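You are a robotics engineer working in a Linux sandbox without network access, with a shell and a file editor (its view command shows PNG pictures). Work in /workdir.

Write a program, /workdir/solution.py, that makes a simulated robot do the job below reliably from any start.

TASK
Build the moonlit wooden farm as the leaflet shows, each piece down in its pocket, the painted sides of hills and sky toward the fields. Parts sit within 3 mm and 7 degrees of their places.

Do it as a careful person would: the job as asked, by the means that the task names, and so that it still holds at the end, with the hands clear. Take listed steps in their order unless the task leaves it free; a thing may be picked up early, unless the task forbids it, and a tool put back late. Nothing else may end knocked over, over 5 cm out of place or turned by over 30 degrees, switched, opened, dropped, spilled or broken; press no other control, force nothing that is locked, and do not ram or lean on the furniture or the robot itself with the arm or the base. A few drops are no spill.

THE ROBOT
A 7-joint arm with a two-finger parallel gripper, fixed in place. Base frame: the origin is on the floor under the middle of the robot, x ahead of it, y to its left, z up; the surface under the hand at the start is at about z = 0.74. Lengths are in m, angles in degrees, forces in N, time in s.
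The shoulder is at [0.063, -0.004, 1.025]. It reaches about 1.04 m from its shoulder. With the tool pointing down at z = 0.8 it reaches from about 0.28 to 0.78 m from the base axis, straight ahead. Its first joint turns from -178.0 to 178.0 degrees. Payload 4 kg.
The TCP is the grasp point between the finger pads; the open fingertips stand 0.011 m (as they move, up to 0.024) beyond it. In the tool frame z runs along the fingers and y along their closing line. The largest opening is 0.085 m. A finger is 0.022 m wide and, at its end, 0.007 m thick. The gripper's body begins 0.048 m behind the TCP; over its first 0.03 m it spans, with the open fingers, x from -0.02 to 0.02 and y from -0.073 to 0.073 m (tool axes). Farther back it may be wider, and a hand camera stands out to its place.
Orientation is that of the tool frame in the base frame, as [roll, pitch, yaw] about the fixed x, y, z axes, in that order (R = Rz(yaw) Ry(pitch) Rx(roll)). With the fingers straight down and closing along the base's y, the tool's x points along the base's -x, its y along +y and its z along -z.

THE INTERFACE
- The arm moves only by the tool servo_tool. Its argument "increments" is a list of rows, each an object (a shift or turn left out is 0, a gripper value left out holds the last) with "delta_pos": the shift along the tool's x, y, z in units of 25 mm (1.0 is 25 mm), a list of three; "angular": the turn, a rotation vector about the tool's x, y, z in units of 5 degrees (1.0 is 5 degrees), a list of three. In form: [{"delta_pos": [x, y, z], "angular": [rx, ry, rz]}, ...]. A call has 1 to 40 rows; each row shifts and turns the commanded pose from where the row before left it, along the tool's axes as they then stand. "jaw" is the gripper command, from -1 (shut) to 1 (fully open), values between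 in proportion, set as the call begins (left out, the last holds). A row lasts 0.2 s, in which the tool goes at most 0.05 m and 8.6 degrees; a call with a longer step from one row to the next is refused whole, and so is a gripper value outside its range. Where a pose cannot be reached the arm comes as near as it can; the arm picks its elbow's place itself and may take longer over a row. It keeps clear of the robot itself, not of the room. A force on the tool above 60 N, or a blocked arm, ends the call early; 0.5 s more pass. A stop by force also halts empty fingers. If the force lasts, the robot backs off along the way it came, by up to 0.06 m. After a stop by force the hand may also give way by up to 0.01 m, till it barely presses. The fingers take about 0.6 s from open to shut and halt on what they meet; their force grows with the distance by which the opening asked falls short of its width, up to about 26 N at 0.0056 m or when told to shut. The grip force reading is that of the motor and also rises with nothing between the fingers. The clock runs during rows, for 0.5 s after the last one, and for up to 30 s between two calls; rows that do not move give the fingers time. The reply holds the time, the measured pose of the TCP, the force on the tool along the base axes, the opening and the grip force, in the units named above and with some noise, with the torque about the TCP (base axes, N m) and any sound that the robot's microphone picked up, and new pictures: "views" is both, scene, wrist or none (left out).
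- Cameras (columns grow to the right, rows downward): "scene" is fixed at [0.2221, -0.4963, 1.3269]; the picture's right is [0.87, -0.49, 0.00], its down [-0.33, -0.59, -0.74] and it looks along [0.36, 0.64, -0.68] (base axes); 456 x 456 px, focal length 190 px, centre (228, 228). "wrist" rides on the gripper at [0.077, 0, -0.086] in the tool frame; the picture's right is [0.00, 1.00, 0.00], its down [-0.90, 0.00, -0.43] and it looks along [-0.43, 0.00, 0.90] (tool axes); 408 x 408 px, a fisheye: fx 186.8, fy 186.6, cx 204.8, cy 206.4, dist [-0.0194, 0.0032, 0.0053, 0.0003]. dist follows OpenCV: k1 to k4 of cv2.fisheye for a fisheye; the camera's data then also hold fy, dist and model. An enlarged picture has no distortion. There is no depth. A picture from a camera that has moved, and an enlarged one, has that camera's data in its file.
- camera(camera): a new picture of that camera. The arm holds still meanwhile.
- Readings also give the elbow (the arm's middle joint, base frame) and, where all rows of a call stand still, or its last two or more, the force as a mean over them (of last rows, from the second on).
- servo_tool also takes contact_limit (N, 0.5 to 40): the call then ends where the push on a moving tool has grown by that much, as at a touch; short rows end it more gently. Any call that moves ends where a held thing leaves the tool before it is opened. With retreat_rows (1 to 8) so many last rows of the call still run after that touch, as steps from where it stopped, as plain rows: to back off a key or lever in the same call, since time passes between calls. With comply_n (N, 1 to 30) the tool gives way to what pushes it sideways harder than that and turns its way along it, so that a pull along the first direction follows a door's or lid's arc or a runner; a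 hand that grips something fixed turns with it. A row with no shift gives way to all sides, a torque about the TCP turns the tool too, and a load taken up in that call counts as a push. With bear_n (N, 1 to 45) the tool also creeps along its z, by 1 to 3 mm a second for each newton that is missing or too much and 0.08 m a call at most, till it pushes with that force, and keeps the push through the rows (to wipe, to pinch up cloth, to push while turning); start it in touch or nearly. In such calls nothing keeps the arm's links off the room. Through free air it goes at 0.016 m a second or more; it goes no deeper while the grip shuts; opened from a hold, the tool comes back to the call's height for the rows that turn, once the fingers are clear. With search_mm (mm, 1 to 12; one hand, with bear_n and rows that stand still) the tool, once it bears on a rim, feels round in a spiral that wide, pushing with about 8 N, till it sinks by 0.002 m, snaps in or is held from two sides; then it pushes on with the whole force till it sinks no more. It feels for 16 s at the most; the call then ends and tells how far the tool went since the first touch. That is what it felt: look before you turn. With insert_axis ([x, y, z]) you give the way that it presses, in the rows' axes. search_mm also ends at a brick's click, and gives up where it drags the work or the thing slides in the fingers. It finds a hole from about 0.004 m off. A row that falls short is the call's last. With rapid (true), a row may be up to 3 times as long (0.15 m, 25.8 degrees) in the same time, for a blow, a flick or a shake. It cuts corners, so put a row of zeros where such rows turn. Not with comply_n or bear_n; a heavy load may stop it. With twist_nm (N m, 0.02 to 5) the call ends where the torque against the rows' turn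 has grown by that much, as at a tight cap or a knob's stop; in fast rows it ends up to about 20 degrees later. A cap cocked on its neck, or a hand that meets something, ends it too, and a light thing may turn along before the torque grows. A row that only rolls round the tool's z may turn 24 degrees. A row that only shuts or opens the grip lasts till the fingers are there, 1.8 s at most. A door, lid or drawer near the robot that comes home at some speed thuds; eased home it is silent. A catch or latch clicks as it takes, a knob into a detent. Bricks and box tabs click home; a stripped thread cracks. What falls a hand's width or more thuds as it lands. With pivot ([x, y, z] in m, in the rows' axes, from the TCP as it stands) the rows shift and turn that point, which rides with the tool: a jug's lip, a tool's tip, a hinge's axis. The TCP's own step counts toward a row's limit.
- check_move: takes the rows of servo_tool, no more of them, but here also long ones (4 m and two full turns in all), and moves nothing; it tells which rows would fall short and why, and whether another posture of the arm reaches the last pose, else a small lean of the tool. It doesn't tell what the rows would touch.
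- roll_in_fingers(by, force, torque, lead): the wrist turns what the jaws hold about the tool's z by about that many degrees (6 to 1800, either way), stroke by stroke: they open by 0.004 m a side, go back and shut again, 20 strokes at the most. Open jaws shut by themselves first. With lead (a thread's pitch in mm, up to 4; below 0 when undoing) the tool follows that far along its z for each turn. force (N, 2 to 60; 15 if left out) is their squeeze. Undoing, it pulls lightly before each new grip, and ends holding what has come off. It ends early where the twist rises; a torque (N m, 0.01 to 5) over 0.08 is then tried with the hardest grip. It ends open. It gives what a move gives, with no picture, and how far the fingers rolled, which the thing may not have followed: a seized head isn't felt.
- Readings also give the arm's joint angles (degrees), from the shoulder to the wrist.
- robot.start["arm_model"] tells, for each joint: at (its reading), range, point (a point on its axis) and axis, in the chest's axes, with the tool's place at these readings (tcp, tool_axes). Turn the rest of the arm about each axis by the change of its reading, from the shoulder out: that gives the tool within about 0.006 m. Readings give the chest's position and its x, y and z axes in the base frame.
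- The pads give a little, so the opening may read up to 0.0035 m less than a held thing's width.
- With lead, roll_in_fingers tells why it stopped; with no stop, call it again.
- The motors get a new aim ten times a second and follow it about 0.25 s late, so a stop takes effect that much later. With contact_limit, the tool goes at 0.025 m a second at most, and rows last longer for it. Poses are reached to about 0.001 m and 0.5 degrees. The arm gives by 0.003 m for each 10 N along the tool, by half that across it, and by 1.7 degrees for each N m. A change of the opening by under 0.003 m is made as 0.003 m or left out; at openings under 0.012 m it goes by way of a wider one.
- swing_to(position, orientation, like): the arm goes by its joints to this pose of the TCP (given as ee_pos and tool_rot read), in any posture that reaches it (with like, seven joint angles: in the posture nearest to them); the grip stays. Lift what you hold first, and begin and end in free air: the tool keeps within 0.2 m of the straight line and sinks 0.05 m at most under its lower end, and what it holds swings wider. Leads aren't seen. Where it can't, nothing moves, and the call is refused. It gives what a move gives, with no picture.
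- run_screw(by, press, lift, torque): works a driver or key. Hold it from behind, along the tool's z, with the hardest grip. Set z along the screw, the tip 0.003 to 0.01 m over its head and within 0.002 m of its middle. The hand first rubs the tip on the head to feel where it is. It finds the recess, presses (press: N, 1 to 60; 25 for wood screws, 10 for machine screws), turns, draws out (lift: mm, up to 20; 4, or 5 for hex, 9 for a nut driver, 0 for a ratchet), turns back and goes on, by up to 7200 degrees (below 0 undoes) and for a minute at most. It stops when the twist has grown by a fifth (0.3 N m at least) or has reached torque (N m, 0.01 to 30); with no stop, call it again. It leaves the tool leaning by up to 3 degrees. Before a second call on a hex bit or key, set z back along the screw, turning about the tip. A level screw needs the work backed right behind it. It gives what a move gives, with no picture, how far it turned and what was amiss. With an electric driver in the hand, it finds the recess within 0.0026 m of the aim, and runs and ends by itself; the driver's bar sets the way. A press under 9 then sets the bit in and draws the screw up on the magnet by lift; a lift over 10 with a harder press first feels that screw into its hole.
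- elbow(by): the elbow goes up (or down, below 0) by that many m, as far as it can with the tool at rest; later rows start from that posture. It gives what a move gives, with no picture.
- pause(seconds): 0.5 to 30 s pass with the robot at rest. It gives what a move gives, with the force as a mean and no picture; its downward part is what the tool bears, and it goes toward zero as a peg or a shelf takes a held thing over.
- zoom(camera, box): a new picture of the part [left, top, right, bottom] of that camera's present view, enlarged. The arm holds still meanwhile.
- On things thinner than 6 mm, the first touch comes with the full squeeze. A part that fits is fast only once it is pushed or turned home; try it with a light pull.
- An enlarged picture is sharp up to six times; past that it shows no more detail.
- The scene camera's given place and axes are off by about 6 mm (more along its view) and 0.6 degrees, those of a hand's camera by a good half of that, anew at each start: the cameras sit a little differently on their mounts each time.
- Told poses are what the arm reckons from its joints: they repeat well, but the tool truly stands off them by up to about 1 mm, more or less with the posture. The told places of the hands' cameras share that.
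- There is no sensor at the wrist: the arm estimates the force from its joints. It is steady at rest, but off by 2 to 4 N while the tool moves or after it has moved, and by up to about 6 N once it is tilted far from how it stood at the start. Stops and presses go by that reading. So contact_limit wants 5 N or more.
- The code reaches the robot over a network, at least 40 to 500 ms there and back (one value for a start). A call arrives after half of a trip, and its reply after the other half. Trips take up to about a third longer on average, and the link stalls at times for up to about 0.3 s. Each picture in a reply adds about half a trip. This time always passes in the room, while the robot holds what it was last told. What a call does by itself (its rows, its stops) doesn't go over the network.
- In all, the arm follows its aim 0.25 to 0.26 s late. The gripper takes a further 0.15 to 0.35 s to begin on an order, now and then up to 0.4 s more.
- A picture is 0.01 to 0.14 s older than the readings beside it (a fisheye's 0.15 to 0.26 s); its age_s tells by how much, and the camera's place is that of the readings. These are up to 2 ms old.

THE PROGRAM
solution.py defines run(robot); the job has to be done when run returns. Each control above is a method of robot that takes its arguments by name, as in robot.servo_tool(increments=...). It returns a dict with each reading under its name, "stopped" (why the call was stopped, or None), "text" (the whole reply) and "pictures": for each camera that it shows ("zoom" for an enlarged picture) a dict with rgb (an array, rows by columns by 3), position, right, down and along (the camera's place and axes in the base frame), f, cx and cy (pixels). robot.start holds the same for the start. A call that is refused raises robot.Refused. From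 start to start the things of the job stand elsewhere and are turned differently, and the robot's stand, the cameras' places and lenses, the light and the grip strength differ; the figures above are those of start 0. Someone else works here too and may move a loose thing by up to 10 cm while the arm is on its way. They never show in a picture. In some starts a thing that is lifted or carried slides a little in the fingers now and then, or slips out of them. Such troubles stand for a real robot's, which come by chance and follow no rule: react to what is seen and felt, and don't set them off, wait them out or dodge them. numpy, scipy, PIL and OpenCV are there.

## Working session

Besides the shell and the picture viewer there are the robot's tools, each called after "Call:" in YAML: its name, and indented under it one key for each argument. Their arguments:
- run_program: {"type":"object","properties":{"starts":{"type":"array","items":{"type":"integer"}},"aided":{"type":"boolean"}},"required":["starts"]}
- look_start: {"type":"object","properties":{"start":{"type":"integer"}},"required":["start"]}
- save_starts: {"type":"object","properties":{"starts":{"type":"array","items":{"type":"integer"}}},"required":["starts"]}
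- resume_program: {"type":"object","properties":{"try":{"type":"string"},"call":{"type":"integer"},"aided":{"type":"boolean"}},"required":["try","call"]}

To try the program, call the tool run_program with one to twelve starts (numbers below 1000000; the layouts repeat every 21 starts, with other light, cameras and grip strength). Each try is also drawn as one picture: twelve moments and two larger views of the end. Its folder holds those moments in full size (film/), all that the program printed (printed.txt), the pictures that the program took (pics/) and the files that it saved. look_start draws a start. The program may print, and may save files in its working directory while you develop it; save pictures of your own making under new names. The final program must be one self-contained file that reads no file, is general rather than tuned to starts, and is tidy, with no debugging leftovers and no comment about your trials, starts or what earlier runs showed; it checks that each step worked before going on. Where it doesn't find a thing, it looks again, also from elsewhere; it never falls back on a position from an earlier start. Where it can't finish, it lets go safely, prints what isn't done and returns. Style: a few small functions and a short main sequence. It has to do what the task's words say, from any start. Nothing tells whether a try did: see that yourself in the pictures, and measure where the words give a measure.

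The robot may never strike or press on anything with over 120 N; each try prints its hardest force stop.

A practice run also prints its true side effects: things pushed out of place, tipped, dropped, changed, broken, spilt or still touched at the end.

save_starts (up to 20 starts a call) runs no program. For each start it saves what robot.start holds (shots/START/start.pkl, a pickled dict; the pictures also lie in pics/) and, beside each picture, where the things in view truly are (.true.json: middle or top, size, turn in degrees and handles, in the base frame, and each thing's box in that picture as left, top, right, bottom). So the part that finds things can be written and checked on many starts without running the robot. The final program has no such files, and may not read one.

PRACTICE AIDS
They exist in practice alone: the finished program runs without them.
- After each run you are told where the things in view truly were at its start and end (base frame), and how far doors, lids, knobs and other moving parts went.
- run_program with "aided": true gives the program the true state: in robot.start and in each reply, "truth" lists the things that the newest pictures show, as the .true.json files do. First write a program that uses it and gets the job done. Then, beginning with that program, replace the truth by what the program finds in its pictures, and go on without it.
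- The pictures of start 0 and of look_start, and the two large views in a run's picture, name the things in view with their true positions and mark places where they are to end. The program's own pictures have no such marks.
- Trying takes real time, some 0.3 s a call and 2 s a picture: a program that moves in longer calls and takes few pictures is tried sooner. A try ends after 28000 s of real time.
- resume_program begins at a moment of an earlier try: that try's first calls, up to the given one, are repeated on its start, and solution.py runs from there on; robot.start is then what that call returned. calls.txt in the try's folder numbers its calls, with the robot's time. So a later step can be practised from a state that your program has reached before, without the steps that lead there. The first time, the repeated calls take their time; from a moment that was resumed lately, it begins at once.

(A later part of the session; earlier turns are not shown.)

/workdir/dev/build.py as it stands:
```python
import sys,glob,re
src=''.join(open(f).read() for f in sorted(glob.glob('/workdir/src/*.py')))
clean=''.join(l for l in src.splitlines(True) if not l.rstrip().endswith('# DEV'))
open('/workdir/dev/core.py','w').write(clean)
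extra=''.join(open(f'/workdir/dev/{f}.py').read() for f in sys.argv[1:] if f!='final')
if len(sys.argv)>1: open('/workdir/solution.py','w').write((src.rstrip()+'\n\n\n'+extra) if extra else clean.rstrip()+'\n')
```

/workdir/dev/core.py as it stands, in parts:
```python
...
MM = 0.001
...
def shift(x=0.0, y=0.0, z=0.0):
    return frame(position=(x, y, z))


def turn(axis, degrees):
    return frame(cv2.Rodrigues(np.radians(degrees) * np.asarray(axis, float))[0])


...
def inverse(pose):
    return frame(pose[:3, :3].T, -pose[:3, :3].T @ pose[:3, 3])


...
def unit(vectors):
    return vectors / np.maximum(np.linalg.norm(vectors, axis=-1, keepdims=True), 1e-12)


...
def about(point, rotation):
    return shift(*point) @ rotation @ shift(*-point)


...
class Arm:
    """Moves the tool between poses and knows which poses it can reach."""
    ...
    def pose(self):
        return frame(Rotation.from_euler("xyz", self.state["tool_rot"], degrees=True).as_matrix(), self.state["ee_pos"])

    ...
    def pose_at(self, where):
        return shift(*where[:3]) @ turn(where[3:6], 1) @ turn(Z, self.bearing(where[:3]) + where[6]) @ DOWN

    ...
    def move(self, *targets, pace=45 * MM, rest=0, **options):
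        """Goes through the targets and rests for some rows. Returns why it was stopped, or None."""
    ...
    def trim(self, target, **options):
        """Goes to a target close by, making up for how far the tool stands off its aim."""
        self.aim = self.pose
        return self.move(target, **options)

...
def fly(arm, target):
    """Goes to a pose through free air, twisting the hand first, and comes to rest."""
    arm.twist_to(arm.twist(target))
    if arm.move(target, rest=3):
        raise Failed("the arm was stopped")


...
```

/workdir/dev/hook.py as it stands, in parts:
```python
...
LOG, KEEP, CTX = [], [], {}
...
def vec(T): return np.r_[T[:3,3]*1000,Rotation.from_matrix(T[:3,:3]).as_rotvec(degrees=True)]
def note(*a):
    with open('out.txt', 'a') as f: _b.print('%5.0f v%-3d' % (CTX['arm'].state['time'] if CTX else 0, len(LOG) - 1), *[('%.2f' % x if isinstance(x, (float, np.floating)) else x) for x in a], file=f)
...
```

```bash
cd /workdir; cut -c1-170 runs/014_start4/out.txt | sed -n 121,400p | grep -v "  find\|  over" | sed 's/: the force on the tool changed.*\[\(.*\)\] \[\]/ force \1/; s/: the force on the tool.*//' | cut -c1-130
```

```text
  691 v98    seat 0.63 [ 1.8 -1.3  2.6 -0.  -2.5 -0.4]
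  691 v98  STEP barn roof
  699 v100   inspect barn roof 2 0.88 [ 0.1 -0.6  0.4 -0.  -0.  -0.3]
  699 v100   plan direct 33.09 [ 0.  -0.  25.9] pitch 0.00 tilt 0.01
  702 v101   hover 0.88 [ 0. -0.  0. -0. -0. -0.]
  709 v101   grip 31.90 32.00 [ 0.2  0.3 -0.4 -0.   0.2  0.3]
  716 v102   inhand 0.60 0.91 mid [ 0.5 -0.4  0.5] rot [ 0.2  0.8 -0. ] gap 31.90
  716 v102   SLID
  716 v103   board 0.97 [-0.44, -0.78, -0.0, -0.0, 0.0, 0.01]
  723 v103   STOP stopped in row 5
  723 v103   down [ 1.  -0.   5.1] [-0.3, -0.5, 1.7]
  728 v103   STOP stopped in row 3: it sank and bears again, or is held from two sides; the commanded pose is now the measured one
  728 v103   SEARCH [-1.   1.4  0.4] [0.5, 0.8, 0.2] []
  732 v104   seat 0.91 [ 1.1 -0.6 -2.3 -0.5 -0.6 -0.1]
  732 v104 STEP left tree
  747 v106   inspect tree 2 0.82 [ 0.4  0.1  0.5  0.   0.  -6.8]
  747 v106   plan direct 22.95 [-0.   0.  38.9] pitch 0.00 tilt 0.01
  751 v107   hover 0.76 [ 0.  -0.   0.4 -0.   0.  -0.3]
  759 v107   grip 25.50 26.00 [ 0.1  0.4 -0.2 -0.5  0.2  0. ]
  764 v108   inhand 0.64 0.83 mid [-0.  -0.3  0.7] rot [ 0.4 -1.9  0. ] gap 25.50
  764 v108   SLID
  764 v109   board 0.98 [0.23, 0.61, -0.0, -0.0, 0.0, 0.03]
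  771 v109   STOP stopped in row 6
  771 v109   down [ 0.  -0.8  9.3] [1.9, 0.2, -1.4]
  789 v109   SEARCH [-0.2  2.8  0.5] [-1.9, -1.7, 7.5] []
  794 v110   seat 0.56 [-2.1  0.4 -0.5 -0.2  1.6 -0.1]
  794 v110 STEP middle tree
  802 v112   inspect tree 2 0.82 [0.5 0.2 0.3 0.  0.  3.7]
  802 v112   plan direct 66.74 [-0.  -0.  50.9] pitch 0.00 tilt 0.02
  808 v113   hover 0.80 [ 0.1 -0.   0.5 -0.   0.  -0.9]
  815 v113   grip 25.50 26.00 [-0.3 -0.2 -0.1  0.1  0.1  0. ]
  821 v114   inhand 0.69 0.84 mid [-0.2 -0.3  0.3] rot [-0.3 -1.3  0. ] gap 25.50
  821 v115   board 0.99 [-1.69, 0.12, -0.0, 0.0, 0.0, 0.05]
  828 v115   STOP stopped in row 8
  828 v115   down [-0.   0.2  3.6] [0.5, 0.4, 1.7]
  846 v115   SEARCH [-0.   1.1 -0.2] [-0.6, -1.2, 8.6] []
  851 v116   seat 0.83 [ 0.1 -1.2  2.2 -1.3 -0.3  0. ]
  851 v116 STEP right tree
  866 v118   inspect tree 2 0.81 [-1.   0.7 -0.5 -0.2  0.  -0.1]
  866 v118   plan ASIDE 67.33 [-19.1  -0.   23.6] pitch 100.00 tilt 107.00
  880 v119   hover 0.81 [-0.4 -0.1 -0.1 -0.   0.  -0. ]
  887 v119   grip 25.20 26.00 [ 0.1  0.1 -0.3  0.   0.   0.2]
  894 v120   inhand 0.41 0.85 mid [-0.  -0.9 -0.2] rot [ 0.   0.9 -0. ] gap 25.20
  894 v120   SLID
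  902 v120 STEP right tree
  908 v122   inspect tree 2 0.77 [0.6 0.3 0.2 0.8 0.  0.2]
  908 v122   plan ASIDE 158.21 [-12.2   0.   37.2] pitch 50.00 tilt 0.00
  924 v123   hover 0.67 [-0.1 -0.   0.4  0.2  0.   0. ]
  931 v123   grip 25.20 26.00 [ 0.4 -0.6 -1.   0.4 -0.1 -0.1]
  938 v124   inhand 0.72 0.76 mid [ 0.1  0.2 -0.3] rot [-0.3  1.5  0.1] gap 25.20
  945 v124 STEP right tree
  965 v126   inspect tree 2 0.80 [-0.9  0.6  0.8 -0.   0.   6.5]
  965 v126   plan direct 1.15 [ 0.   0.  38.9] pitch 0.00 tilt 0.02
  969 v127   hover 0.81 [-0.   0.   0.5  0.   0.  -1.3]
  977 v127   grip 25.50 26.00 [ 0.1 -0.2  0.1 -0.1 -0.2  0.1]
  982 v128   inhand 0.43 0.78 mid [ 0.1 -0.6  0.7] rot [-0.7 -1.7  0. ] gap 25.50
  982 v128   SLID
  982 v129   board 0.85 [0.23, 0.4, 0.0, -0.0, 0.0, 0.0]
  989 v129   STOP stopped in row 5
  989 v129   down [-0.6 -0.4  9.7] [-0.4, 1.4, 0.6]
  997 v129   STOP stopped in row 3: it sank and bears again, or is held from two sides; the commanded pose is now the measured one
  997 v129   SEARCH [0.1 1.2 2.7] [1.6, -0.5, -0.7] []
 1000 v130   inhand 0.69 0.82 mid [-0.2 -0.1  0.4] rot [-0.  -1.9  0. ] gap 25.50
 1000 v131   board 0.85 [0.25, 0.86, 0.0, -0.0, 0.0, -0.04]
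 1008 v131   STOP stopped in row 10
 1008 v131   down [-0.3 -0.2  2.6] [-0.6, 0.1, 1.5]
 1016 v131   STOP stopped in row 3: it sank and bears again, or is held from two sides; the commanded pose is now the measured one
 1016 v131   SEARCH [-1.3  0.7  2.1] [0.1, 1.2, 0.0] []
 1019 v132   inhand 0.72 0.84 mid [-0.6  0.1 -0. ] rot [0.3 0.1 0. ] gap 25.50
 1019 v133   board 0.82 [-0.1, 0.63, 0.0, -0.0, 0.0, -0.02]
 1026 v133   STOP stopped in row 6
 1026 v133   down [ 0.4 -0.5  9.9] [-0.8, -0.4, -0.1]
 1032 v133   STOP stopped in row 3: it sank and bears again, or is held from two sides; the commanded pose is now the measured one
 1032 v133   SEARCH [-0.9 -0.7  2. ] [0.3, -1.2, 1.0] []
 1032 v133   FAILED the right tree does not go in
 1036 v134   inhand 0.77 0.81 mid [-0.2 -0.   0.5] rot [0.4 0.1 0. ] gap 25.50
 1044 v134 STEP right tree
 1052 v136   inspect tree 2 0.78 [ 1.   0.7  0.8 -0.   0.1  7.3]
 1052 v136   plan direct 1.19 [ 0.   0.  38.9] pitch 0.00 tilt 0.02
 1056 v137   hover 0.75 [-0.1  0.   0.6 -0.   0.   1.5]
 1064 v137   grip 25.50 26.00 [ 0.3 -0.6 -0.5 -0.1  0.1 -0.1]
 1068 v138   inhand 0.31 0.82 mid [ 0.2 -0.8  0.7] rot [-1.3 -1.6 -0. ] gap 25.50
 1068 v138   SLID
 1068 v139   board 0.90 [-0.07, -0.05, 0.0, -0.0, 0.0, 0.01]
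 1076 v139   STOP stopped in row 9
 1076 v139   down [ 0.  -0.3  2.5] [2.5, -0.9, 1.4]
 1094 v139   SEARCH [ 2.   2.6 -0.9] [-6.6, 7.9, 7.1] []
 1098 v140   seat 0.81 [-1.   1.7  1.9  0.1  1.4 -0.1]
 1098 v140 STEP chimney
 1115 v142   inspect chimney 2 0.75 [ 1.2 -0.5  0.1  0.  -0.  -3.4]
 1115 v142   plan direct 17.92 [ 0.  -0.  38.5] pitch 0.00 tilt 0.01
 1125 v143   hover 0.76 [0.3 0.  0.2 0.  0.  0.6]
 1131 v143   grip 11.90 12.00 [ 0.2 -0.4 -0.4 -0.1  0.  -0.2]
 1138 v144   inhand 0.51 0.63 mid [-0.5  0.3 -0. ] rot [-0.1 -1.4  0. ] gap 11.90
 1138 v145   board 0.97 [0.15, 1.72, -0.0, -0.0, 0.0, -0.18]
 1144 v145   STOP stopped in row 6
 1144 v145   down [ 0.6  0.  12.3] [0.4, -0.5, -0.1]
 1162 v145   SEARCH [ 1.9 -3.7 13.2] [-0.8, 3.3, 7.4] []
 1166 v146   inhand 0.49 0.60 mid [-0.5  0.1 -0.1] rot [-0.1 -1.5  0. ] gap 11.90
 1166 v147   board 0.96 [0.07, -0.01, -0.0, 0.0, 0.0, 0.01]
 1172 v147   STOP stopped in row 6
 1172 v147   down [ 1.  -0.4 12.2] [1.7, -0.7, 2.4]
 1187 v147   STOP stopped in row 3: it sank and bears again, or is held from two sides; the commanded pose is now the measured one
 1187 v147   SEARCH [1.  5.2 6. ] [0.0, -1.9, 0.5] []
 1190 v148   inhand 0.53 0.63 mid [-0.4  0.1 -0.1] rot [-0.1 -1.4  0. ] gap 11.90
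 1190 v149   board 0.97 [0.05, 0.01, 0.0, 0.0, 0.0, -0.01]
 1197 v149   STOP stopped in row 6
 1197 v149   down [ 0.2  0.3 12.4] [1.1, -0.8, 2.0]
 1206 v149   STOP stopped in row 3: it sank and bears again, or is held from two sides; the commanded pose is now the measured one
 1206 v149   SEARCH [3.9 4.  5.9] [0.7, 0.6, 0.9] []
 1206 v149   FAILED the chimney does not go in
 1211 v150   inhand 0.52 0.72 mid [-0.1  0.1  0.2] rot [-0.1 -1.7  0. ] gap 11.90
 1211 v150   SLID
 1218 v150 STEP chimney
 1225 v152   inspect chimney 2 0.82 [-0.3 -0.8  0.2  0.  -0.   0.3]
 1225 v152   plan direct 17.07 [ 0.  -0.  38.5] pitch 0.00 tilt 0.01
 1234 v153   hover 0.72 [0.2 0.  0.3 0.  0.  0.1]
 1241 v153   grip 11.90 12.00 [-0.1  0.2 -0.4  0.4  0.   0. ]
 1246 v154   inhand 0.48 0.59 mid [-0.2 -0.1  0.1] rot [ 0.1 -1.7 -0. ] gap 11.90
 1246 v155   board 0.98 [-0.22, -0.06, -0.0, 0.0, 0.0, 0.02]
 1253 v155   STOP stopped in row 6
 1253 v155   down [ 0.4 -0.4 12.5] [-0.6, -1.5, 0.3]
 1270 v155   SEARCH [-1.2 -1.4 12.7] [1.0, 2.9, 7.0] []
 1274 v156   inhand 0.50 0.57 mid [-0.3  0.1  0. ] rot [-0.  -1.4  0. ] gap 11.90
 1274 v157   board 0.95 [0.29, -0.12, -0.0, -0.0, 0.0, -0.02]
 1280 v157   STOP stopped in row 6
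 1280 v157   down [-0.1 -0.4 12.4] [1.0, 0.6, 1.9]
 1298 v157   SEARCH [-1.7  0.1 12.4] [2.7, 2.4, 6.7] []
 1302 v158   inhand 0.48 0.58 mid [-0.3  0.1  0. ] rot [-0.1 -1.6  0. ] gap 11.90
 1302 v159   board 0.97 [-0.19, 0.21, 0.0, -0.0, 0.0, -0.02]
 1308 v159   STOP stopped in row 5
 1308 v159   down [ 0.6  0.  12.4] [0.8, -0.5, 2.1]
 1324 v159   STOP stopped in row 3: it sank and bears again, or is held from two sides; the commanded pose is now the measured one
 1324 v159   SEARCH [-1.9  3.6 -2.7] [0.5, 0.5, 2.2] []
 1328 v160   seat 0.53 [-1.5  0.2  2.4 -0.9 -0.7  0.6]
 1328 v160 STEP wide hill
 1346 v162   inspect wide hill 2 0.80 [ 0.3  0.2 -0.2 -0.  -0.   0.2]
 1346 v162   plan direct 64.19 [-0.   3.2 75.8] pitch 20.00 tilt 0.03
 1350 v163   hover 0.88 [ 0.1  0.2  0.4 -0.  -0.   0. ]
 1357 v163   grip 9.30 9.00 [ 0.  -0.1 -0.3  0.2  0.1  0. ]
 1363 v164   inhand 0.70 0.86 mid [-0.  -0.3  0. ] rot [-0.3 -0.4 -0.1] gap 8.70
 1363 v164   SLID
 1363 v165   board 1.00 [-0.78, -1.3, -0.0, -0.0, 0.0, 0.08]
 1371 v165   STOP stopped in row 9
 1371 v165   down [0.2 0.5 2.3] [1.4, -0.4, 1.0]
 1388 v165   SEARCH [0.6 0.9 0.7] [-0.4, -3.2, 4.8] []
 1393 v166   seat 0.92 [-0.4 -0.6  0.3 -1.   0.6  0.6]
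 1393 v166 STEP narrow hill
 1404 v168   inspect narrow hill 2 0.76 [ 0.6  0.1  0.1 -0.   0.  -0.1]
 1404 v168   plan direct 57.00 [-0. -8. 79.] pitch 0.00 tilt 0.03
 1408 v169   hover 0.87 [-0.  -0.  -0.1 -0.  -0.   0. ]
 1414 v169   grip 9.30 9.00 [-0.  -0.1 -0.1  0.2 -0.2  0.4]
 1420 v170   inhand 0.80 0.87 mid [-0.3 -0.   0.7] rot [-0.8 -0.9 -0.1] gap 9.30
 1420 v171   board 0.84 [0.43, 0.77, -0.0, 0.0, 0.0, -0.03]
 1428 v171   STOP stopped in row 10
 1428 v171   down [ 0.7 -0.4  1.7] [-0.4, -0.3, 2.5]
 1432 v172   seat 0.89 [ 0.8 -0.2  1.1 -0.1 -0.9  0.2]
 1432 v172 STEP olive hill
 1447 v176   inspect olive hill 2 0.80 [ 0.2  0.   0.3  0.  -0.  -0.1]
 1447 v176   plan direct 53.41 [ -0.  35. 105.] pitch 0.00 tilt 0.03
 1452 v178   hover 0.88 [ 0.2  0.  -0.3  0.   0.   0. ]
 1459 v178   grip 8.70 9.00 [-0.2  0.3 -1.   0.4 -0.1 -0.1]
 1464 v180   inhand 0.50 0.82 mid [ 0.2  0.  -0.2] rot [-0.5  0.2 -0.1] gap 8.70
 1464 v180   SLID
 1464 v181   board 0.98 [-0.01, 0.0, -0.0, -0.0, 0.0, -0.04]
 1472 v181   STOP stopped in row 8
 1472 v181   down [ 1.2 -1.8  6.6] [1.5, -2.9, -1.0]
 1490 v181   SEARCH [1.8 0.9 0.3] [-1.2, -11.4, 10.1] []
 1494 v183   seat 0.89 [-0.4 -0.1  1.  -0.2  0.1  0.2]
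 1494 v183 STEP moon
 1503 v185   inspect moon 2 0.54 [ 0.1  0.7  0.7  0.  -0.   0.8]
 1503 v185   plan direct 10.51 [ -0.    0.  128.5] pitch 0.00 tilt 0.03
 1507 v186   hover 0.87 [ 0.1  0.1 -0.   0.   0.  -0.4]
 1514 v186   grip 8.10 8.00 [-0.   0.1 -0.5 -0.1 -0.   0.2]
 1520 v187   inhand 0.76 0.80 mid [ 0.3 -0.1  0.7] rot [-0.1  1.3  0.1] gap 8.10
 1520 v188   board 0.98 [0.04, 0.02, -0.0, 0.0, 0.0, 0.02]
 1527 v188   STOP stopped in row 6
 1527 v188   down [ 0.  -0.6 10.1] [-0.9, 0.3, 0.6]
 1545 v188   SEARCH [-2.5 -2.   7.9] [5.0, -3.4, 8.2] []
 1548 v189   inhand 0.65 0.81 mid [ 0.6 -0.2 -0.2] rot [-0.2  3.3 -0. ] gap 8.10
 1548 v189   SLID
 1548 v190   board 0.93 [0.0, -0.0, -0.0, 0.0, 0.0, 0.03]
 1556 v190   STOP stopped in row 10
 1556 v190   down [ 0.3 -0.9  0.1] [0.1, 0.2, 3.0]
 1560 v191   seat 0.84 [-0.   0.1  0.8  0.1 -0.1  0.4]
 1560 v191 STEP sky
 1569 v195   inspect sky 2 0.88 [ 0.6 -0.4  2.5 -0.  -0.  -0. ]
 1569 v195   plan direct 31.23 [ -0.   -1.1 137.5] pitch 5.00 tilt 0.04
 1574 v197   hover 0.77 [ 0.2  0.1  0.1 -0.   0.   0. ]
 1581 v197   grip 9.30 9.00 [-0.3  0.6 -0.5 -0.2  0.   0. ]
 1586 v199   inhand 0.79 0.90 mid [-0.  -0.1  0.1] rot [-0.5 -0.5  0.2] gap 8.70
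 1586 v200   board 0.00 [0.0, 0.0, 0.0, 0.0, 0.0, 0.0]
 1594 v200   STOP stopped in row 7
 1594 v200   down [ 0.  -1.9  8.6] [0.7, -2.6, -0.7]
 1610 v200   STOP stopped in row 3: it sank and bears again, or is held from two sides; the commanded pose is now the measured one
 1610 v200   SEARCH [ 0.9 -1.1  2.8] [1.9, -0.1, -0.5] []
 1613 v202   inhand 0.43 0.91 mid [ 0.7 -0.1 -0.3] rot [-0.6 -0.1  0.1] gap 8.70
 1613 v202   SLID
 1613 v203   board 0.00 [0.0, 0.0, 0.0, 0.0, 0.0, 0.0]
 1622 v203   STOP stopped in row 9
 1622 v203   down [0.8 0.4 3.2] [0.4, 0.6, 1.8]
 1639 v203   SEARCH [ 0.3 -1.9  2.3] [2.8, 8.9, 6.0] []
 1643 v205   inhand 0.53 0.84 mid [ 0.1 -0.  -0.2] rot [-0.3  1.5 -0. ] gap 8.70
 1643 v205   SLID
 1643 v206   board 0.00 [0.0, 0.0, 0.0, 0.0, 0.0, 0.0]
 1650 v206   STOP stopped in row 8
 1650 v206   down [-0.  -0.4  6.2] [1.1, -0.2, 1.6]
 1663 v206   STOP stopped in row 3: it sank and bears again, or is held from two sides; the commanded pose is now the measured one
 1663 v206   SEARCH [-0.  -3.2  1. ] [-0.8, -0.2, 0.7] []
 1667 v208   seat 0.87 [ 0.1 -1.8  1.1 -1.  -0.4 -0.3]
 1672 v209 END cpu 58.36
```

```bash
cd /workdir; cut -c1-190 runs/014_start13/out.txt | sed 's/: the force on the tool.*//; s/; the commanded pose.*//' | head -75 | cut -c1-140
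```

```text
   63 v10  CAL 0.99 [ 1.8 -4.   0.8 -0.4 -0.2 -0.2] [ 405.3 -340.2  767.9   -0.1   -0.   -45. ]
   91 v18  STEP green tile
  109 v20    inspect green tile 2 0.78 [ 1.1 -0.1 -0.6  0.  -0.  -0.3]
  109 v20    find green tile 0.78 (array([-133.1,  280.8,  -19.9]), 0)
  109 v20    plan direct 19.43 [ 0.   0.  33.1] pitch 0.00 tilt 0.00
  112 v21    hover 0.79 [ 0.   0.  -0.1 -0.  -0.   0.1]
  115 v21    grip 30.00 30.00 [ 0.2 -0.5 -0.4  0.  -0.4  0. ]
  119 v22    inhand 0.68 0.78 mid [-0.1  0.3  0.5] rot [0.  0.9 0. ] gap 30.00
  119 v23    board 1.00 [0.1, 0.36, 0.0, -0.0, 0.0, -0.0]
  121 v23    over [-0.0, 0.2, 0.19] [ 0.2  0.4 -0.2] j3 1.20
  123 v23    STOP stopped in row 6
  123 v23    down [0.1 0.2 6.5] [0.3, 0.5, 1.1]
  137 v23    SEARCH [-1.  12.3 -0.7] [-1.7, 3.0, 8.3] []
  140 v24    seat 0.11 [ 0.   0.  -0.1  0.1 -0.   0.1]
  140 v24  STEP red tile
  155 v26    inspect red tile 2 0.80 [ 0.2 -0.2 -0.4  0.   0.  -0.3]
  155 v26    find red tile 0.80 (array([-133.5,  350.1,  -19.7]), 0)
  155 v26    plan direct 41.95 [-0.   0.  33.1] pitch 0.00 tilt 0.00
  159 v27    hover 0.81 [ 0. -0. -0. -0.  0.  0.]
  162 v27    grip 30.00 30.00 [ 0.   0.1 -0.5 -0.2 -0.1  0.1]
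  169 v28    inhand 0.58 0.83 mid [0.4 0.1 0.7] rot [ 0.1  1.1 -0. ] gap 30.00
  169 v28    SLID
  169 v29    board 0.22 [0.03, -0.12, 0.0, 0.0, 0.0, 0.56]
  172 v29    over [-0.11, 0.21, 0.11] [-0.1  0.6  0.5] j3 22.50
  173 v29    STOP stopped in row 6
  173 v29    down [0.3 0.3 7.8] [-1.1, -0.5, 1.7]
  190 v29    SEARCH [ 0.1 -0.3  6.4] [0.0, -2.7, 10.5] []
  193 v30    inhand 0.58 0.89 mid [-0.7  0.2 -0.3] rot [0.  0.7 0. ] gap 30.00
  193 v30    SLID
  193 v31    board 0.26 [-0.15, 0.41, -0.0, 0.0, 0.0, 1.02]
  195 v31    over [-0.08, -0.12, 0.29] [-0.4  0.  -0.6] j3 21.20
  197 v31    STOP stopped in row 6
  197 v31    down [-0.2  0.6  6.8] [-0.7, 0.5, 0.7]
  214 v31    SEARCH [-0.3  1.1  6.1] [-3.9, -0.4, 8.8] []
  216 v32    inhand 0.83 0.89 mid [-0.2 -0.2 -0.1] rot [-0.   0.8 -0.1] gap 30.00
  216 v33    board 0.18 [-0.03, -1.2, 0.0, 0.0, 0.0, 0.01]
  219 v33    over [0.22, -0.02, 0.18] [ 0.3 -0.2 -0.8] j3 19.80
  220 v33    STOP stopped in row 7
  220 v33    down [0.2 0.1 5.7] [-1.4, 0.7, 1.2]
  238 v33    SEARCH [1.2 0.5 4.8] [-1.2, 1.4, 7.8] []
  238 v33    FAILED the red tile does not go in
  242 v34    inhand 0.36 0.92 mid [-0.9 -0.  -0.8] rot [ 0.   1.4 -0. ] gap 30.00
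  242 v34    SLID
  247 v34  STEP red tile
  252 v36    inspect red tile 2 0.80 [ 0.1  1.5  0.5 -0.   0.  -0.1]
  252 v36    find red tile 0.81 (array([ -44.2, -207.6,  -19.7]), 0)
  252 v36    plan direct 22.14 [ 0.   0.  33.1] pitch 0.00 tilt 0.00
  255 v37    hover 0.79 [-0.  0.  0. -0.  0.  0.]
  259 v37    grip 30.00 30.00 [ 0.5  0.3 -0.1 -0.2  0.3 -0. ]
  262 v38    inhand 0.71 0.77 mid [-0.3  0.1  0.4] rot [ 0.2  0.9 -0.1] gap 30.00
  262 v39    board 0.23 [-0.57, 0.4, -0.0, 0.0, -0.0, 0.02]
  264 v39    over [0.1, 0.3, -0.21] [-0.  -0.2  0.6] j3 16.50
  266 v39    STOP stopped in row 5
  266 v39    down [ 0.4 -0.4  8.4] [-0.2, -0.1, 0.4]
  283 v39    SEARCH [ 0.2 -0.9  7.1] [2.1, -0.8, 7.5] []
  285 v40    inhand 0.60 0.84 mid [-0.7  0.3 -0. ] rot [-0.   0.8  0.1] gap 30.00
  285 v40    SLID
  285 v41    board 0.21 [1.19, -0.42, -0.0, -0.0, -0.0, 0.43]
  288 v41    over [0.06, 0.17, -0.06] [-0.2 -0.5 -0.5] j3 15.70
  290 v41    STOP stopped in row 6
  290 v41    down [ 0.2 -0.6  7.5] [-0.5, -0.6, 1.4]
  307 v41    SEARCH [-0.6 -1.4  6.2] [-1.3, -2.2, 8.7] []
  309 v42    inhand 0.63 0.89 mid [-0.6 -0.1 -0.3] rot [-0.   0.6  0. ] gap 30.00
  309 v42    SLID
  309 v43    board 0.18 [-0.5, -0.18, 0.0, -0.0, 0.0, 0.04]
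  311 v43    over [-0.18, 0.23, 0.32] [-0.6  0.4  0.1] j3 15.10
  313 v43    STOP stopped in row 6
  313 v43    down [-0.7  0.3  6.7] [-1.2, -0.4, 1.8]
  330 v43    SEARCH [-0.9  0.7  6. ] [-2.5, -0.5, 10.2] []
  330 v43    FAILED the red tile does not go in
  334 v44    inhand 0.63 0.90 mid [-0.6  0.  -0.4] rot [ 0.   0.7 -0.1] gap 30.00
  334 v44    SLID
  339 v44  STEP red tile
  344 v46    inspect red tile 2 0.78 [ 1.4 -0.   0.8 -0.   0.  -0.2]
  344 v46    find red tile 0.78 (array([ -43.5, -207.8,  -19.4]), 0)
```

```bash
cd /workdir
cat > dev/exp2.py <<'E'
def run(robot):
    arm = Arm(robot); CTX['arm'] = arm
    rng = np.random.default_rng(1)
    for k in range(6):
        home = arm.pose_at(np.r_[rng.uniform(.35,.6), rng.uniform(-.15,.15), 1.08, 0,0,0, rng.uniform(-40,40)])
        fly(arm, shift(z=.02) @ home)
        out = unit(np.r_[home[:2,3]-arm.hinges[0,:2],0]); side = np.cross(Z,out)
        def err(t): 
            e=(arm.pose[:3,3]-t[:3,3])*1000; r=vec(arm.pose@inverse(t))[3:]; return '[%4.1f %4.1f %4.1f|%4.1f %4.1f %4.1f]'%(e@out,e@side,e[2],r@out,r@side,r[2])
        for name, offs in (('A',((0,9),(0,3),(0,1.5),(0,-1.5))),('B',((4,9),(1.5,4),(0,1.5),(0,-1.5))),('C',((0,2),(0,2),(0,2),(0,-1.5)))):
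            arm.move(shift(*(side*offs[0][0]*2*MM+Z*.02)) @ home, rest=2)
            s=[]
            for a,h in offs:
                t=shift(*(side*a+Z*h)*MM)@home
                arm.trim(t, pace=3*MM, **({'contact_limit':12} if h<0 else {})); s.append(err(t))
            arm.move(rest=5); s.append(err(t))
            note(name,*s)
E
python3 dev/build.py hook exp2
```

```text
(no output)
```

Call:
run_program:
  starts: [4]

```text
start 4: the program ran to its end; ended at 211 s after 116 calls; force stops 0; side effects: none; picture: runs/015_start4/film.png
truly, at the start (base frame, m): night sky panel middle [0.543, 0.276, 0.823], turned -90.0 degrees; olive hill panel middle [0.488, 0.276, 0.801], turned -90.0 degrees; wide green hill middle [0.433, 0.338, 0.79], turned -90.0 degrees; narrow green hill middle [0.433, 0.206, 0.789], turned -90.0 degrees; wooden moon middle [0.368, 0.366, 0.821], turned -90.0 degrees; wooden tree middle [0.391, 0.301, 0.775], turned -131.0 degrees; wooden tree middle [0.59, 0.08, 0.773], turned 49.0 degrees; wooden tree middle [0.368, 0.181, 0.786], turned -90.0 degrees; green field tile middle [0.29, 0.287, 0.758], turned -54.0 degrees; red field tile middle [0.284, 0.079, 0.758], turned 48.0 degrees; olive field tile middle [0.291, 0.137, 0.758], turned 147.0 degrees; wooden barn middle [0.273, -0.106, 0.769], turned 19.0 degrees; barn roof middle [0.249, -0.18, 0.76], turned 174.0 degrees; wooden farmhouse middle [0.376, -0.285, 0.771], turned -84.0 degrees; farmhouse roof middle [0.504, -0.226, 0.761], turned -149.0 degrees; wooden chimney middle [0.328, -0.41, 0.763], turned -96.0 degrees
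truly, at the end (base frame, m): night sky panel middle [0.543, 0.276, 0.823], turned -90.0 degrees; olive hill panel middle [0.488, 0.276, 0.801], turned -90.0 degrees; wide green hill middle [0.433, 0.338, 0.79], turned -90.0 degrees; narrow green hill middle [0.433, 0.206, 0.789], turned -90.0 degrees; wooden moon middle [0.368, 0.366, 0.821], turned -90.0 degrees; wooden tree middle [0.391, 0.301, 0.775], turned -131.0 degrees; wooden tree middle [0.59, 0.08, 0.773], turned 49.0 degrees; wooden tree middle [0.368, 0.181, 0.786], turned -90.0 degrees; green field tile middle [0.29, 0.287, 0.758], turned -54.0 degrees; red field tile middle [0.284, 0.079, 0.758], turned 48.0 degrees; olive field tile middle [0.291, 0.137, 0.758], turned 147.0 degrees; wooden barn middle [0.273, -0.106, 0.769], turned 19.0 degrees; barn roof middle [0.249, -0.18, 0.76], turned 174.0 degrees; wooden farmhouse middle [0.376, -0.285, 0.771], turned -84.0 degrees; farmhouse roof middle [0.504, -0.226, 0.761], turned -149.0 degrees; wooden chimney middle [0.328, -0.41, 0.763], turned -96.0 degrees
```

```bash
cd /workdir; cut -c11- runs/015_start4/out.txt
```

```text
 A [-0.3  0.3  0.2| 0.1 -0.0  0.0] [ 0.4  0.2 -0.4| 0.1 -0.0  0.0] [ 0.7  0.0  0.5|-0.2  0.3  0.0] [-0.5 -0.5 -0.4| 0.1 -0.0  0.0] [-0.5 -0.4 -0.5| 0.1 -0.0  0.0]
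 B [-0.0 -0.3 -0.6| 0.1 -0.0  0.0] [-0.0  0.3  0.7|-0.2 -0.2 -0.4] [-0.2  0.1 -0.1| 0.2  0.1  0.1] [ 0.4 -0.6 -0.3|-0.2 -0.2  0.1] [ 0.4 -0.7 -0.2|-0.2 -0.2  0.1]
 C [ 0.4  0.1 -0.7| 0.2  0.1 -0.4] [ 0.7  0.3  0.4|-0.2 -0.1  0.2] [-1.1 -0.9  0.3| 0.2  0.1 -0.3] [ 0.2  0.6 -0.9|-0.3 -0.1  0.2] [ 0.2  0.5 -0.1|-0.3 -0.1  0.2]
 A [ 0.2  0.6  0.1| 0.1  0.2  0.0] [ 0.4 -0.4  0.0| 0.1  0.1  0.0] [ 0.2 -0.6  0.5|-0.6  0.1  0.0] [-0.4  0.9 -0.6| 0.5 -0.2  0.1] [-0.4  0.8 -0.4| 0.5 -0.2  0.1]
 B [ 0.4  0.4 -0.2| 0.1  0.2  0.0] [ 0.0 -0.2  0.7|-0.2 -0.3  0.0] [ 0.2 -0.2 -0.8| 0.1  0.2  0.0] [-0.4 -0.1  0.3|-0.2 -0.1  0.0] [ 0.0  0.1  0.6|-0.2 -0.2  0.0]
 C [ 0.3  0.2 -0.4| 0.0  0.2  0.0] [ 0.3  0.2 -0.4| 0.0  0.3  0.0] [ 0.0  0.1  0.0|-0.2 -0.2 -0.5] [-0.2  0.0  0.6| 0.1 -0.5  0.1] [-0.2  0.0  0.5| 0.2 -0.4  0.1]
 A [-0.0 -0.1  0.2| 0.2  0.3 -0.0] [-0.1  0.1 -0.1|-0.2 -0.1  0.5] [-0.2 -0.1  0.3|-0.2 -0.1 -0.0] [-0.2 -0.1 -0.5| 0.2  0.3 -0.0] [-0.3  0.0 -0.3| 0.2  0.3 -0.0]
 B [ 0.5  0.5 -0.4|-0.1 -0.1 -0.0] [-0.0 -0.1  0.7|-0.1 -0.1 -0.0] [-0.4 -0.5 -0.3| 0.2  0.3 -0.0] [ 0.1  0.5 -0.4|-0.1 -0.0 -0.0] [ 0.2  0.3 -0.4|-0.1 -0.0 -0.0]
 C [ 0.4 -0.5  0.0|-0.1 -0.0 -0.0] [-0.1  0.4  0.0|-0.1 -0.1 -0.0] [-0.1  0.2  0.2| 0.2  0.3 -0.0] [-0.0  0.4 -0.1|-0.1 -0.1 -0.0] [ 0.1  0.3 -0.2|-0.1 -0.1 -0.0]
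 A [-0.0  0.6  0.0| 0.0  0.0 -0.0] [-0.7  0.0  0.6| 0.0  0.0 -0.1] [ 0.8 -0.3  0.2| 0.0  0.0 -0.0] [ 0.0 -0.4 -0.7| 0.0  0.0 -0.1] [-0.1 -0.3 -0.6| 0.0  0.0 -0.1]
 B [-0.4 -0.8 -0.2| 0.0 -0.1 -0.0] [ 0.5 -0.1  0.0| 0.0 -0.1 -0.1] [-0.0  0.3 -0.2| 0.0 -0.1 -0.0] [-0.3  0.5  0.7| 0.0 -0.1 -0.0] [-0.3  0.5  0.7| 0.0 -0.1 -0.0]
 C [ 0.3  0.2 -0.2| 0.0 -0.1 -0.0] [ 0.7  0.2  0.2|-0.3  0.3 -0.0] [-0.5 -0.5 -0.2| 0.5  0.1 -0.0] [-0.1  0.2 -0.2| 0.0 -0.1 -0.0] [-0.2  0.1 -0.1| 0.0 -0.1 -0.0]
 A [-0.3  0.1  0.1|-0.0 -0.1  0.3] [-0.6 -0.2  0.1| 0.0 -0.0 -0.2] [ 0.6  0.6 -0.1| 0.0  0.0  0.4] [-0.1 -0.5  0.3| 0.0 -0.0 -0.1] [-0.0 -0.7  0.4| 0.0 -0.0 -0.1]
 B [ 0.4  0.8  0.0| 0.0 -0.0 -0.1] [ 0.6 -0.2 -0.2| 0.0 -0.0 -0.2] [-1.0  0.4 -0.6| 0.0 -0.0  0.4] [ 0.5 -0.4  0.6|-0.0  0.0 -0.2] [ 0.4 -0.3  0.8| 0.0 -0.0 -0.1]
 C [ 0.3 -0.2  0.4| 0.0 -0.0 -0.1] [ 0.3 -0.3 -0.5| 0.0  0.0  0.4] [-0.3  0.5  0.7| 0.0 -0.0 -0.2] [ 0.2 -0.4 -0.9| 0.0 -0.0  0.4] [ 0.2 -0.4 -0.8| 0.0 -0.0  0.4]
 A [-0.4  0.3 -0.2|-0.1 -0.1  0.1] [-0.3  0.1 -0.4|-0.1 -0.1  0.1] [ 0.5 -0.5  0.4|-0.1 -0.1  0.1] [-0.2  0.2  0.0| 0.1  0.4 -0.4] [-0.2  0.2  0.1| 0.0  0.3 -0.4]
 B [ 0.4 -0.1  0.1| 0.3 -0.2  0.1] [ 0.3  0.0  0.6|-0.2 -0.1  0.2] [-0.5 -0.6 -0.6|-0.1 -0.1  0.2] [ 0.3  0.2 -0.2| 0.1  0.4 -0.3] [ 0.2  0.0 -0.1| 0.1  0.4 -0.3]
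 C [ 0.3 -0.0 -0.2| 0.3 -0.2  0.2] [ 0.4  0.2 -0.1|-0.2 -0.1 -0.3] [ 0.4  0.1 -0.2|-0.2  0.0  0.2] [-0.0 -0.1  0.6| 0.5  0.2  0.2] [-0.1 -0.0  0.6| 0.5  0.2  0.2]
```

```bash
cd /workdir; cat > dev/exp2.py <<'E'
def run(robot):
    arm = Arm(robot); CTX['arm'] = arm
    for where in ([.45,.05,1.08,0,0,0,20],[.4,-.3,1.0,10,5,0,-70]):
      home = arm.pose_at(np.array(where))
      fly(arm, home)
      for step in (shift(x=.0003),shift(y=.0003),shift(z=-.0003),turn(X,.15),turn(Z,.15)):
        for k in range(9):
            t=about(arm.aim[:3,3],step)@arm.aim
            arm.move(t); arm.aim=t
            note((t[:3,3]*1000).round(1), Rotation.from_matrix(t[:3,:3]).as_euler('xyz',degrees=True).round(2).tolist(), np.array(arm.state['ee_pos'])*1000, arm.state['tool_rot'])
E
python3 dev/build.py hook exp2
```

```text
(no output)
```

Call:
run_program:
  starts: [4]

```text
start 4: the program ran to its end; ended at 134 s after 94 calls; force stops 0; side effects: none; picture: runs/016_start4/film.png
truly, at the start (base frame, m): night sky panel middle [0.543, 0.276, 0.823], turned -90.0 degrees; olive hill panel middle [0.488, 0.276, 0.801], turned -90.0 degrees; wide green hill middle [0.433, 0.338, 0.79], turned -90.0 degrees; narrow green hill middle [0.433, 0.206, 0.789], turned -90.0 degrees; wooden moon middle [0.368, 0.366, 0.821], turned -90.0 degrees; wooden tree middle [0.391, 0.301, 0.775], turned -131.0 degrees; wooden tree middle [0.59, 0.08, 0.773], turned 49.0 degrees; wooden tree middle [0.368, 0.181, 0.786], turned -90.0 degrees; green field tile middle [0.29, 0.287, 0.758], turned -54.0 degrees; red field tile middle [0.284, 0.079, 0.758], turned 48.0 degrees; olive field tile middle [0.291, 0.137, 0.758], turned 147.0 degrees; wooden barn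 middle [0.273, -0.106, 0.769], turned 19.0 degrees; barn roof middle [0.249, -0.18, 0.76], turned 174.0 degrees; wooden farmhouse middle [0.376, -0.285, 0.771], turned -84.0 degrees; farmhouse roof middle [0.504, -0.226, 0.761], turned -149.0 degrees; wooden chimney middle [0.328, -0.41, 0.763], turned -96.0 degrees
truly, at the end (base frame, m): night sky panel middle [0.543, 0.276, 0.823], turned -90.0 degrees; olive hill panel middle [0.488, 0.276, 0.801], turned -90.0 degrees; wide green hill middle [0.433, 0.338, 0.79], turned -90.0 degrees; narrow green hill middle [0.433, 0.206, 0.789], turned -90.0 degrees; wooden moon middle [0.368, 0.366, 0.821], turned -90.0 degrees; wooden tree middle [0.391, 0.301, 0.775], turned -131.0 degrees; wooden tree middle [0.59, 0.08, 0.773], turned 49.0 degrees; wooden tree middle [0.368, 0.181, 0.786], turned -90.0 degrees; green field tile middle [0.29, 0.287, 0.758], turned -54.0 degrees; red field tile middle [0.284, 0.079, 0.758], turned 48.0 degrees; olive field tile middle [0.291, 0.137, 0.758], turned 147.0 degrees; wooden barn middle [0.273, -0.106, 0.769], turned 19.0 degrees; barn roof middle [0.249, -0.18, 0.76], turned 174.0 degrees; wooden farmhouse middle [0.376, -0.285, 0.771], turned -84.0 degrees; farmhouse roof middle [0.504, -0.226, 0.761], turned -149.0 degrees; wooden chimney middle [0.328, -0.41, 0.763], turned -96.0 degrees
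```

```bash
cd /workdir; cut -c11- runs/016_start4/out.txt | tr -s ' '
```

```text
 [ 450.3 50. 1080. ] [180.0, 0.0, 27.3] [ 449.9 49.9 1079.9] [179.9, 0.0, 27.4]
 [ 450.6 50. 1080. ] [180.0, 0.0, 27.3] [ 449.9 49.9 1079.9] [179.9, 0.0, 27.4]
 [ 450.9 50. 1080. ] [180.0, 0.0, 27.3] [ 450.8 49.9 1079.9] [179.9, 0.0, 27.4]
 [ 451.2 50. 1080. ] [180.0, 0.0, 27.3] [ 450.8 49.9 1080. ] [179.9, 0.0, 27.4]
 [ 451.5 50. 1080. ] [180.0, 0.0, 27.3] [ 450.8 49.9 1080. ] [179.9, 0.0, 27.4]
 [ 451.8 50. 1080. ] [180.0, 0.0, 27.3] [ 452.2 50. 1080. ] [179.9, 0.0, 27.4]
 [ 452.1 50. 1080. ] [180.0, 0.0, 27.3] [ 452.2 50. 1080.1] [179.9, 0.0, 27.4]
 [ 452.4 50. 1080. ] [180.0, 0.0, 27.3] [ 452.2 50. 1080.1] [179.9, 0.0, 27.4]
 [ 452.7 50. 1080. ] [180.0, 0.0, 27.3] [ 452.2 50. 1080.1] [179.9, 0.0, 27.4]
 [ 452.7 50.3 1080. ] [180.0, 0.0, 27.3] [ 453. 50.9 1080.1] [179.9, 0.0, 27.4]
 [ 452.7 50.6 1080. ] [180.0, 0.0, 27.3] [ 452.9 50.8 1080.2] [179.9, 0.0, 27.4]
 [ 452.7 50.9 1080. ] [180.0, 0.0, 27.3] [ 453. 50.8 1080.2] [179.9, 0.0, 27.4]
 [ 452.7 51.2 1080. ] [180.0, 0.0, 27.3] [ 452. 51.6 1080.3] [179.9, 0.0, 27.5]
 [ 452.7 51.5 1080. ] [180.0, 0.0, 27.3] [ 452. 51.5 1080.3] [179.9, 0.0, 27.4]
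 [ 452.7 51.8 1080. ] [180.0, 0.0, 27.3] [ 452.8 52.2 1080.2] [179.9, 0.0, 27.5]
 [ 452.7 52.1 1080. ] [180.0, 0.0, 27.3] [ 452.8 52.1 1080.3] [179.9, 0.0, 27.4]
 [ 452.7 52.4 1080. ] [180.0, 0.0, 27.3] [ 452.1 53.3 1080.3] [179.9, 0.0, 27.5]
 [ 452.7 52.7 1080. ] [180.0, 0.0, 27.3] [ 452.2 53.1 1080.3] [179.9, 0.0, 27.4]
 [ 452.7 52.7 1079.7] [180.0, 0.0, 27.3] [ 452.2 53.1 1080.3] [179.9, 0.0, 27.4]
 [ 452.7 52.7 1079.4] [180.0, 0.0, 27.3] [ 452. 52.9 1079.1] [179.9, 0.0, 27.4]
 [ 452.7 52.7 1079.1] [180.0, 0.0, 27.3] [ 452. 52.9 1079.1] [179.9, 0.0, 27.4]
 [ 452.7 52.7 1078.8] [180.0, 0.0, 27.3] [ 452. 52.9 1079.1] [179.9, 0.0, 27.4]
 [ 452.7 52.7 1078.5] [180.0, 0.0, 27.3] [ 452.2 52.8 1078.1] [179.9, 0.0, 27.4]
 [ 452.7 52.7 1078.2] [180.0, 0.0, 27.3] [ 452.2 52.8 1078.1] [179.9, 0.0, 27.4]
 [ 452.7 52.7 1077.9] [180.0, 0.0, 27.3] [ 452.2 52.8 1078.1] [179.9, 0.0, 27.4]
 [ 452.7 52.7 1077.6] [180.0, 0.0, 27.3] [ 452.2 52.8 1078.1] [179.9, 0.0, 27.4]
 [ 452.7 52.7 1077.3] [180.0, 0.0, 27.3] [ 452. 53.1 1077.2] [179.9, 0.0, 27.4]
 [ 452.7 52.7 1077.3] [-179.87, -0.07, 27.3] [ 452. 53.1 1077.3] [179.9, 0.0, 27.4]
 [ 452.7 52.7 1077.3] [-179.73, -0.14, 27.3] [ 452. 53.1 1077.3] [179.9, 0.0, 27.4]
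 [ 452.7 52.7 1077.3] [-179.6, -0.21, 27.3] [ 452. 53. 1077.3] [-179.5, -0.3, 27.4]
 [ 452.7 52.7 1077.3] [-179.47, -0.28, 27.3] [ 452. 53. 1077.3] [-179.5, -0.3, 27.4]
 [ 452.7 52.7 1077.3] [-179.33, -0.34, 27.3] [ 452.1 53. 1077.3] [-179.5, -0.3, 27.4]
 [ 452.7 52.7 1077.3] [-179.2, -0.41, 27.3] [ 452. 53. 1077.3] [-179.5, -0.3, 27.4]
 [ 452.7 52.7 1077.3] [-179.07, -0.48, 27.3] [ 452.1 52.9 1077.3] [-178.8, -0.6, 27.5]
 [ 452.7 52.7 1077.3] [-178.93, -0.55, 27.3] [ 452.1 52.9 1077.4] [-178.8, -0.6, 27.4]
 [ 452.7 52.7 1077.3] [-178.8, -0.62, 27.3] [ 452.1 52.9 1077.4] [-178.8, -0.6, 27.4]
 [ 452.7 52.7 1077.3] [-178.8, -0.62, 27.45] [ 452.1 52.9 1077.4] [-178.8, -0.6, 27.4]
 [ 452.7 52.7 1077.3] [-178.8, -0.62, 27.6] [ 452.1 52.9 1077.4] [-178.8, -0.6, 27.4]
 [ 452.7 52.7 1077.3] [-178.8, -0.62, 27.75] [ 452.1 52.9 1077.4] [-178.8, -0.6, 27.9]
 [ 452.7 52.7 1077.3] [-178.8, -0.62, 27.9] [ 452.1 52.9 1077.4] [-178.8, -0.6, 27.9]
 [ 452.7 52.7 1077.3] [-178.8, -0.62, 28.05] [ 452.1 52.9 1077.4] [-178.8, -0.6, 27.9]
 [ 452.7 52.7 1077.3] [-178.8, -0.62, 28.2] [ 452.1 52.9 1077.4] [-178.8, -0.6, 27.9]
 [ 452.7 52.7 1077.3] [-178.8, -0.62, 28.35] [ 452.1 52.9 1077.4] [-178.8, -0.6, 28.4]
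 [ 452.7 52.7 1077.3] [-178.8, -0.62, 28.5] [ 452.1 52.9 1077.4] [-178.8, -0.6, 28.4]
 [ 452.7 52.7 1077.3] [-178.8, -0.62, 28.65] [ 452.1 52.9 1077.4] [-178.8, -0.6, 28.4]
 [ 400.3 -300. 1000. ] [171.64, 7.45, -111.98] [ 400.1 -300.1 1000. ] [171.6, 7.6, -111.7]
 [ 400.6 -300. 1000. ] [171.64, 7.45, -111.98] [ 400.1 -300.1 1000. ] [171.6, 7.6, -111.7]
 [ 400.9 -300. 1000. ] [171.64, 7.45, -111.98] [ 401.5 -300.1 999.9] [171.6, 7.6, -111.7]
 [ 401.2 -300. 1000. ] [171.64, 7.45, -111.98] [ 401.4 -300.2 1000. ] [171.6, 7.6, -111.7]
 [ 401.5 -300. 1000. ] [171.64, 7.45, -111.98] [ 401.4 -300.2 1000. ] [171.6, 7.6, -111.7]
 [ 401.8 -300. 1000. ] [171.64, 7.45, -111.98] [ 401.4 -300.2 1000. ] [171.6, 7.6, -111.7]
 [ 402.1 -300. 1000. ] [171.64, 7.45, -111.98] [ 402.9 -299.9 999.7] [171.6, 7.6, -111.7]
 [ 402.4 -300. 1000. ] [171.64, 7.45, -111.98] [ 402.7 -299.9 999.8] [171.6, 7.6, -111.7]
 [ 402.7 -300. 1000. ] [171.64, 7.45, -111.98] [ 402.7 -299.9 999.8] [171.6, 7.6, -111.7]
 [ 402.7 -299.7 1000. ] [171.64, 7.45, -111.98] [ 402.7 -299.9 999.8] [171.6, 7.6, -111.7]
 [ 402.7 -299.4 1000. ] [171.64, 7.45, -111.98] [ 402.7 -299.9 999.8] [171.6, 7.6, -111.7]
 [ 402.7 -299.1 1000. ] [171.64, 7.45, -111.98] [ 403.6 -299. 999.9] [171.6, 7.6, -111.7]
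 [ 402.7 -298.8 1000. ] [171.64, 7.45, -111.98] [ 403.5 -299.1 999.9] [171.6, 7.6, -111.7]
 [ 402.7 -298.5 1000. ] [171.64, 7.45, -111.98] [ 402.8 -298.6 1000.1] [171.6, 7.6, -111.7]
 [ 402.7 -298.2 1000. ] [171.64, 7.45, -111.98] [ 402.9 -298.6 1000. ] [171.6, 7.6, -111.7]
 [ 402.7 -297.9 1000. ] [171.64, 7.45, -111.98] [ 403.5 -297.8 998.7] [171.6, 7.6, -111.7]
 [ 402.7 -297.6 1000. ] [171.64, 7.45, -111.98] [ 403.4 -297.9 998.7] [171.6, 7.6, -111.7]
 [ 402.7 -297.3 1000. ] [171.64, 7.45, -111.98] [ 402.6 -297.1 998.9] [171.6, 7.6, -111.7]
 [ 402.7 -297.3 999.7] [171.64, 7.45, -111.98] [ 402.6 -297.1 998.8] [171.6, 7.6, -111.7]
 [ 402.7 -297.3 999.4] [171.64, 7.45, -111.98] [ 402.6 -297.1 998.8] [171.6, 7.6, -111.7]
 [ 402.7 -297.3 999.1] [171.64, 7.45, -111.98] [ 402.6 -297.1 998.8] [171.6, 7.6, -111.7]
 [ 402.7 -297.3 998.8] [171.64, 7.45, -111.98] [ 402.9 -297.2 997.7] [171.6, 7.6, -111.7]
 [ 402.7 -297.3 998.5] [171.64, 7.45, -111.98] [ 402.9 -297.2 997.7] [171.6, 7.6, -111.7]
 [ 402.7 -297.3 998.2] [171.64, 7.45, -111.98] [ 402.9 -297.2 997.7] [171.6, 7.6, -111.7]
 [ 402.7 -297.3 997.9] [171.64, 7.45, -111.98] [ 402.7 -297.3 997. ] [171.6, 7.6, -111.7]
 [ 402.7 -297.3 997.6] [171.64, 7.45, -111.98] [ 402.7 -297.3 997. ] [171.6, 7.6, -111.7]
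 [ 402.7 -297.3 997.3] [171.64, 7.45, -111.98] [ 402.7 -297.3 997. ] [171.6, 7.6, -111.7]
 [ 402.7 -297.3 997.3] [171.59, 7.59, -111.99] [ 402.7 -297.3 997. ] [171.6, 7.6, -111.7]
 [ 402.7 -297.3 997.3] [171.53, 7.73, -111.99] [ 402.7 -297.3 997. ] [171.6, 7.6, -111.7]
 [ 402.7 -297.3 997.3] [171.47, 7.87, -112.0] [ 402.7 -297.3 997. ] [171.6, 7.6, -111.7]
 [ 402.7 -297.3 997.3] [171.42, 8.01, -112.01] [ 402.6 -297.5 995.9] [171.4, 8.0, -112.1]
 [ 402.7 -297.3 997.3] [171.36, 8.15, -112.02] [ 402.8 -297.4 996.2] [171.5, 8.0, -112.1]
 [ 402.7 -297.3 997.3] [171.3, 8.29, -112.03] [ 402.8 -297.4 996.2] [171.5, 8.0, -112.1]
 [ 402.7 -297.3 997.3] [171.25, 8.43, -112.03] [ 403.4 -296.7 996.4] [171.2, 8.7, -112.1]
 [ 402.7 -297.3 997.3] [171.19, 8.57, -112.04] [ 403.3 -296.7 996.4] [171.2, 8.7, -112.1]
 [ 402.7 -297.3 997.3] [171.13, 8.71, -112.05] [ 403.3 -296.7 996.4] [171.2, 8.7, -112.1]
 [ 402.7 -297.3 997.3] [171.13, 8.71, -111.9] [ 403.3 -296.7 996.4] [171.2, 8.7, -112.1]
 [ 402.7 -297.3 997.3] [171.13, 8.71, -111.75] [ 403.3 -296.7 996.5] [171.2, 8.7, -111.6]
 [ 402.7 -297.3 997.3] [171.13, 8.71, -111.6] [ 403.4 -296.7 996.4] [171.2, 8.7, -111.6]
 [ 402.7 -297.3 997.3] [171.13, 8.71, -111.45] [ 403.3 -296.7 996.4] [171.2, 8.7, -111.6]
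 [ 402.7 -297.3 997.3] [171.13, 8.71, -111.3] [ 403.3 -296.7 996.5] [171.2, 8.7, -111.1]
 [ 402.7 -297.3 997.3] [171.13, 8.71, -111.15] [ 403.3 -296.7 996.4] [171.2, 8.7, -111.1]
 [ 402.7 -297.3 997.3] [171.13, 8.71, -111.0] [ 403.3 -296.7 996.4] [171.2, 8.7, -111.1]
 [ 402.7 -297.3 997.3] [171.13, 8.71, -110.85] [ 403.3 -296.7 996.4] [171.2, 8.7, -111.1]
 [ 402.7 -297.3 997.3] [171.13, 8.71, -110.7] [ 403.3 -296.7 996.5] [171.2, 8.7, -110.6]
```

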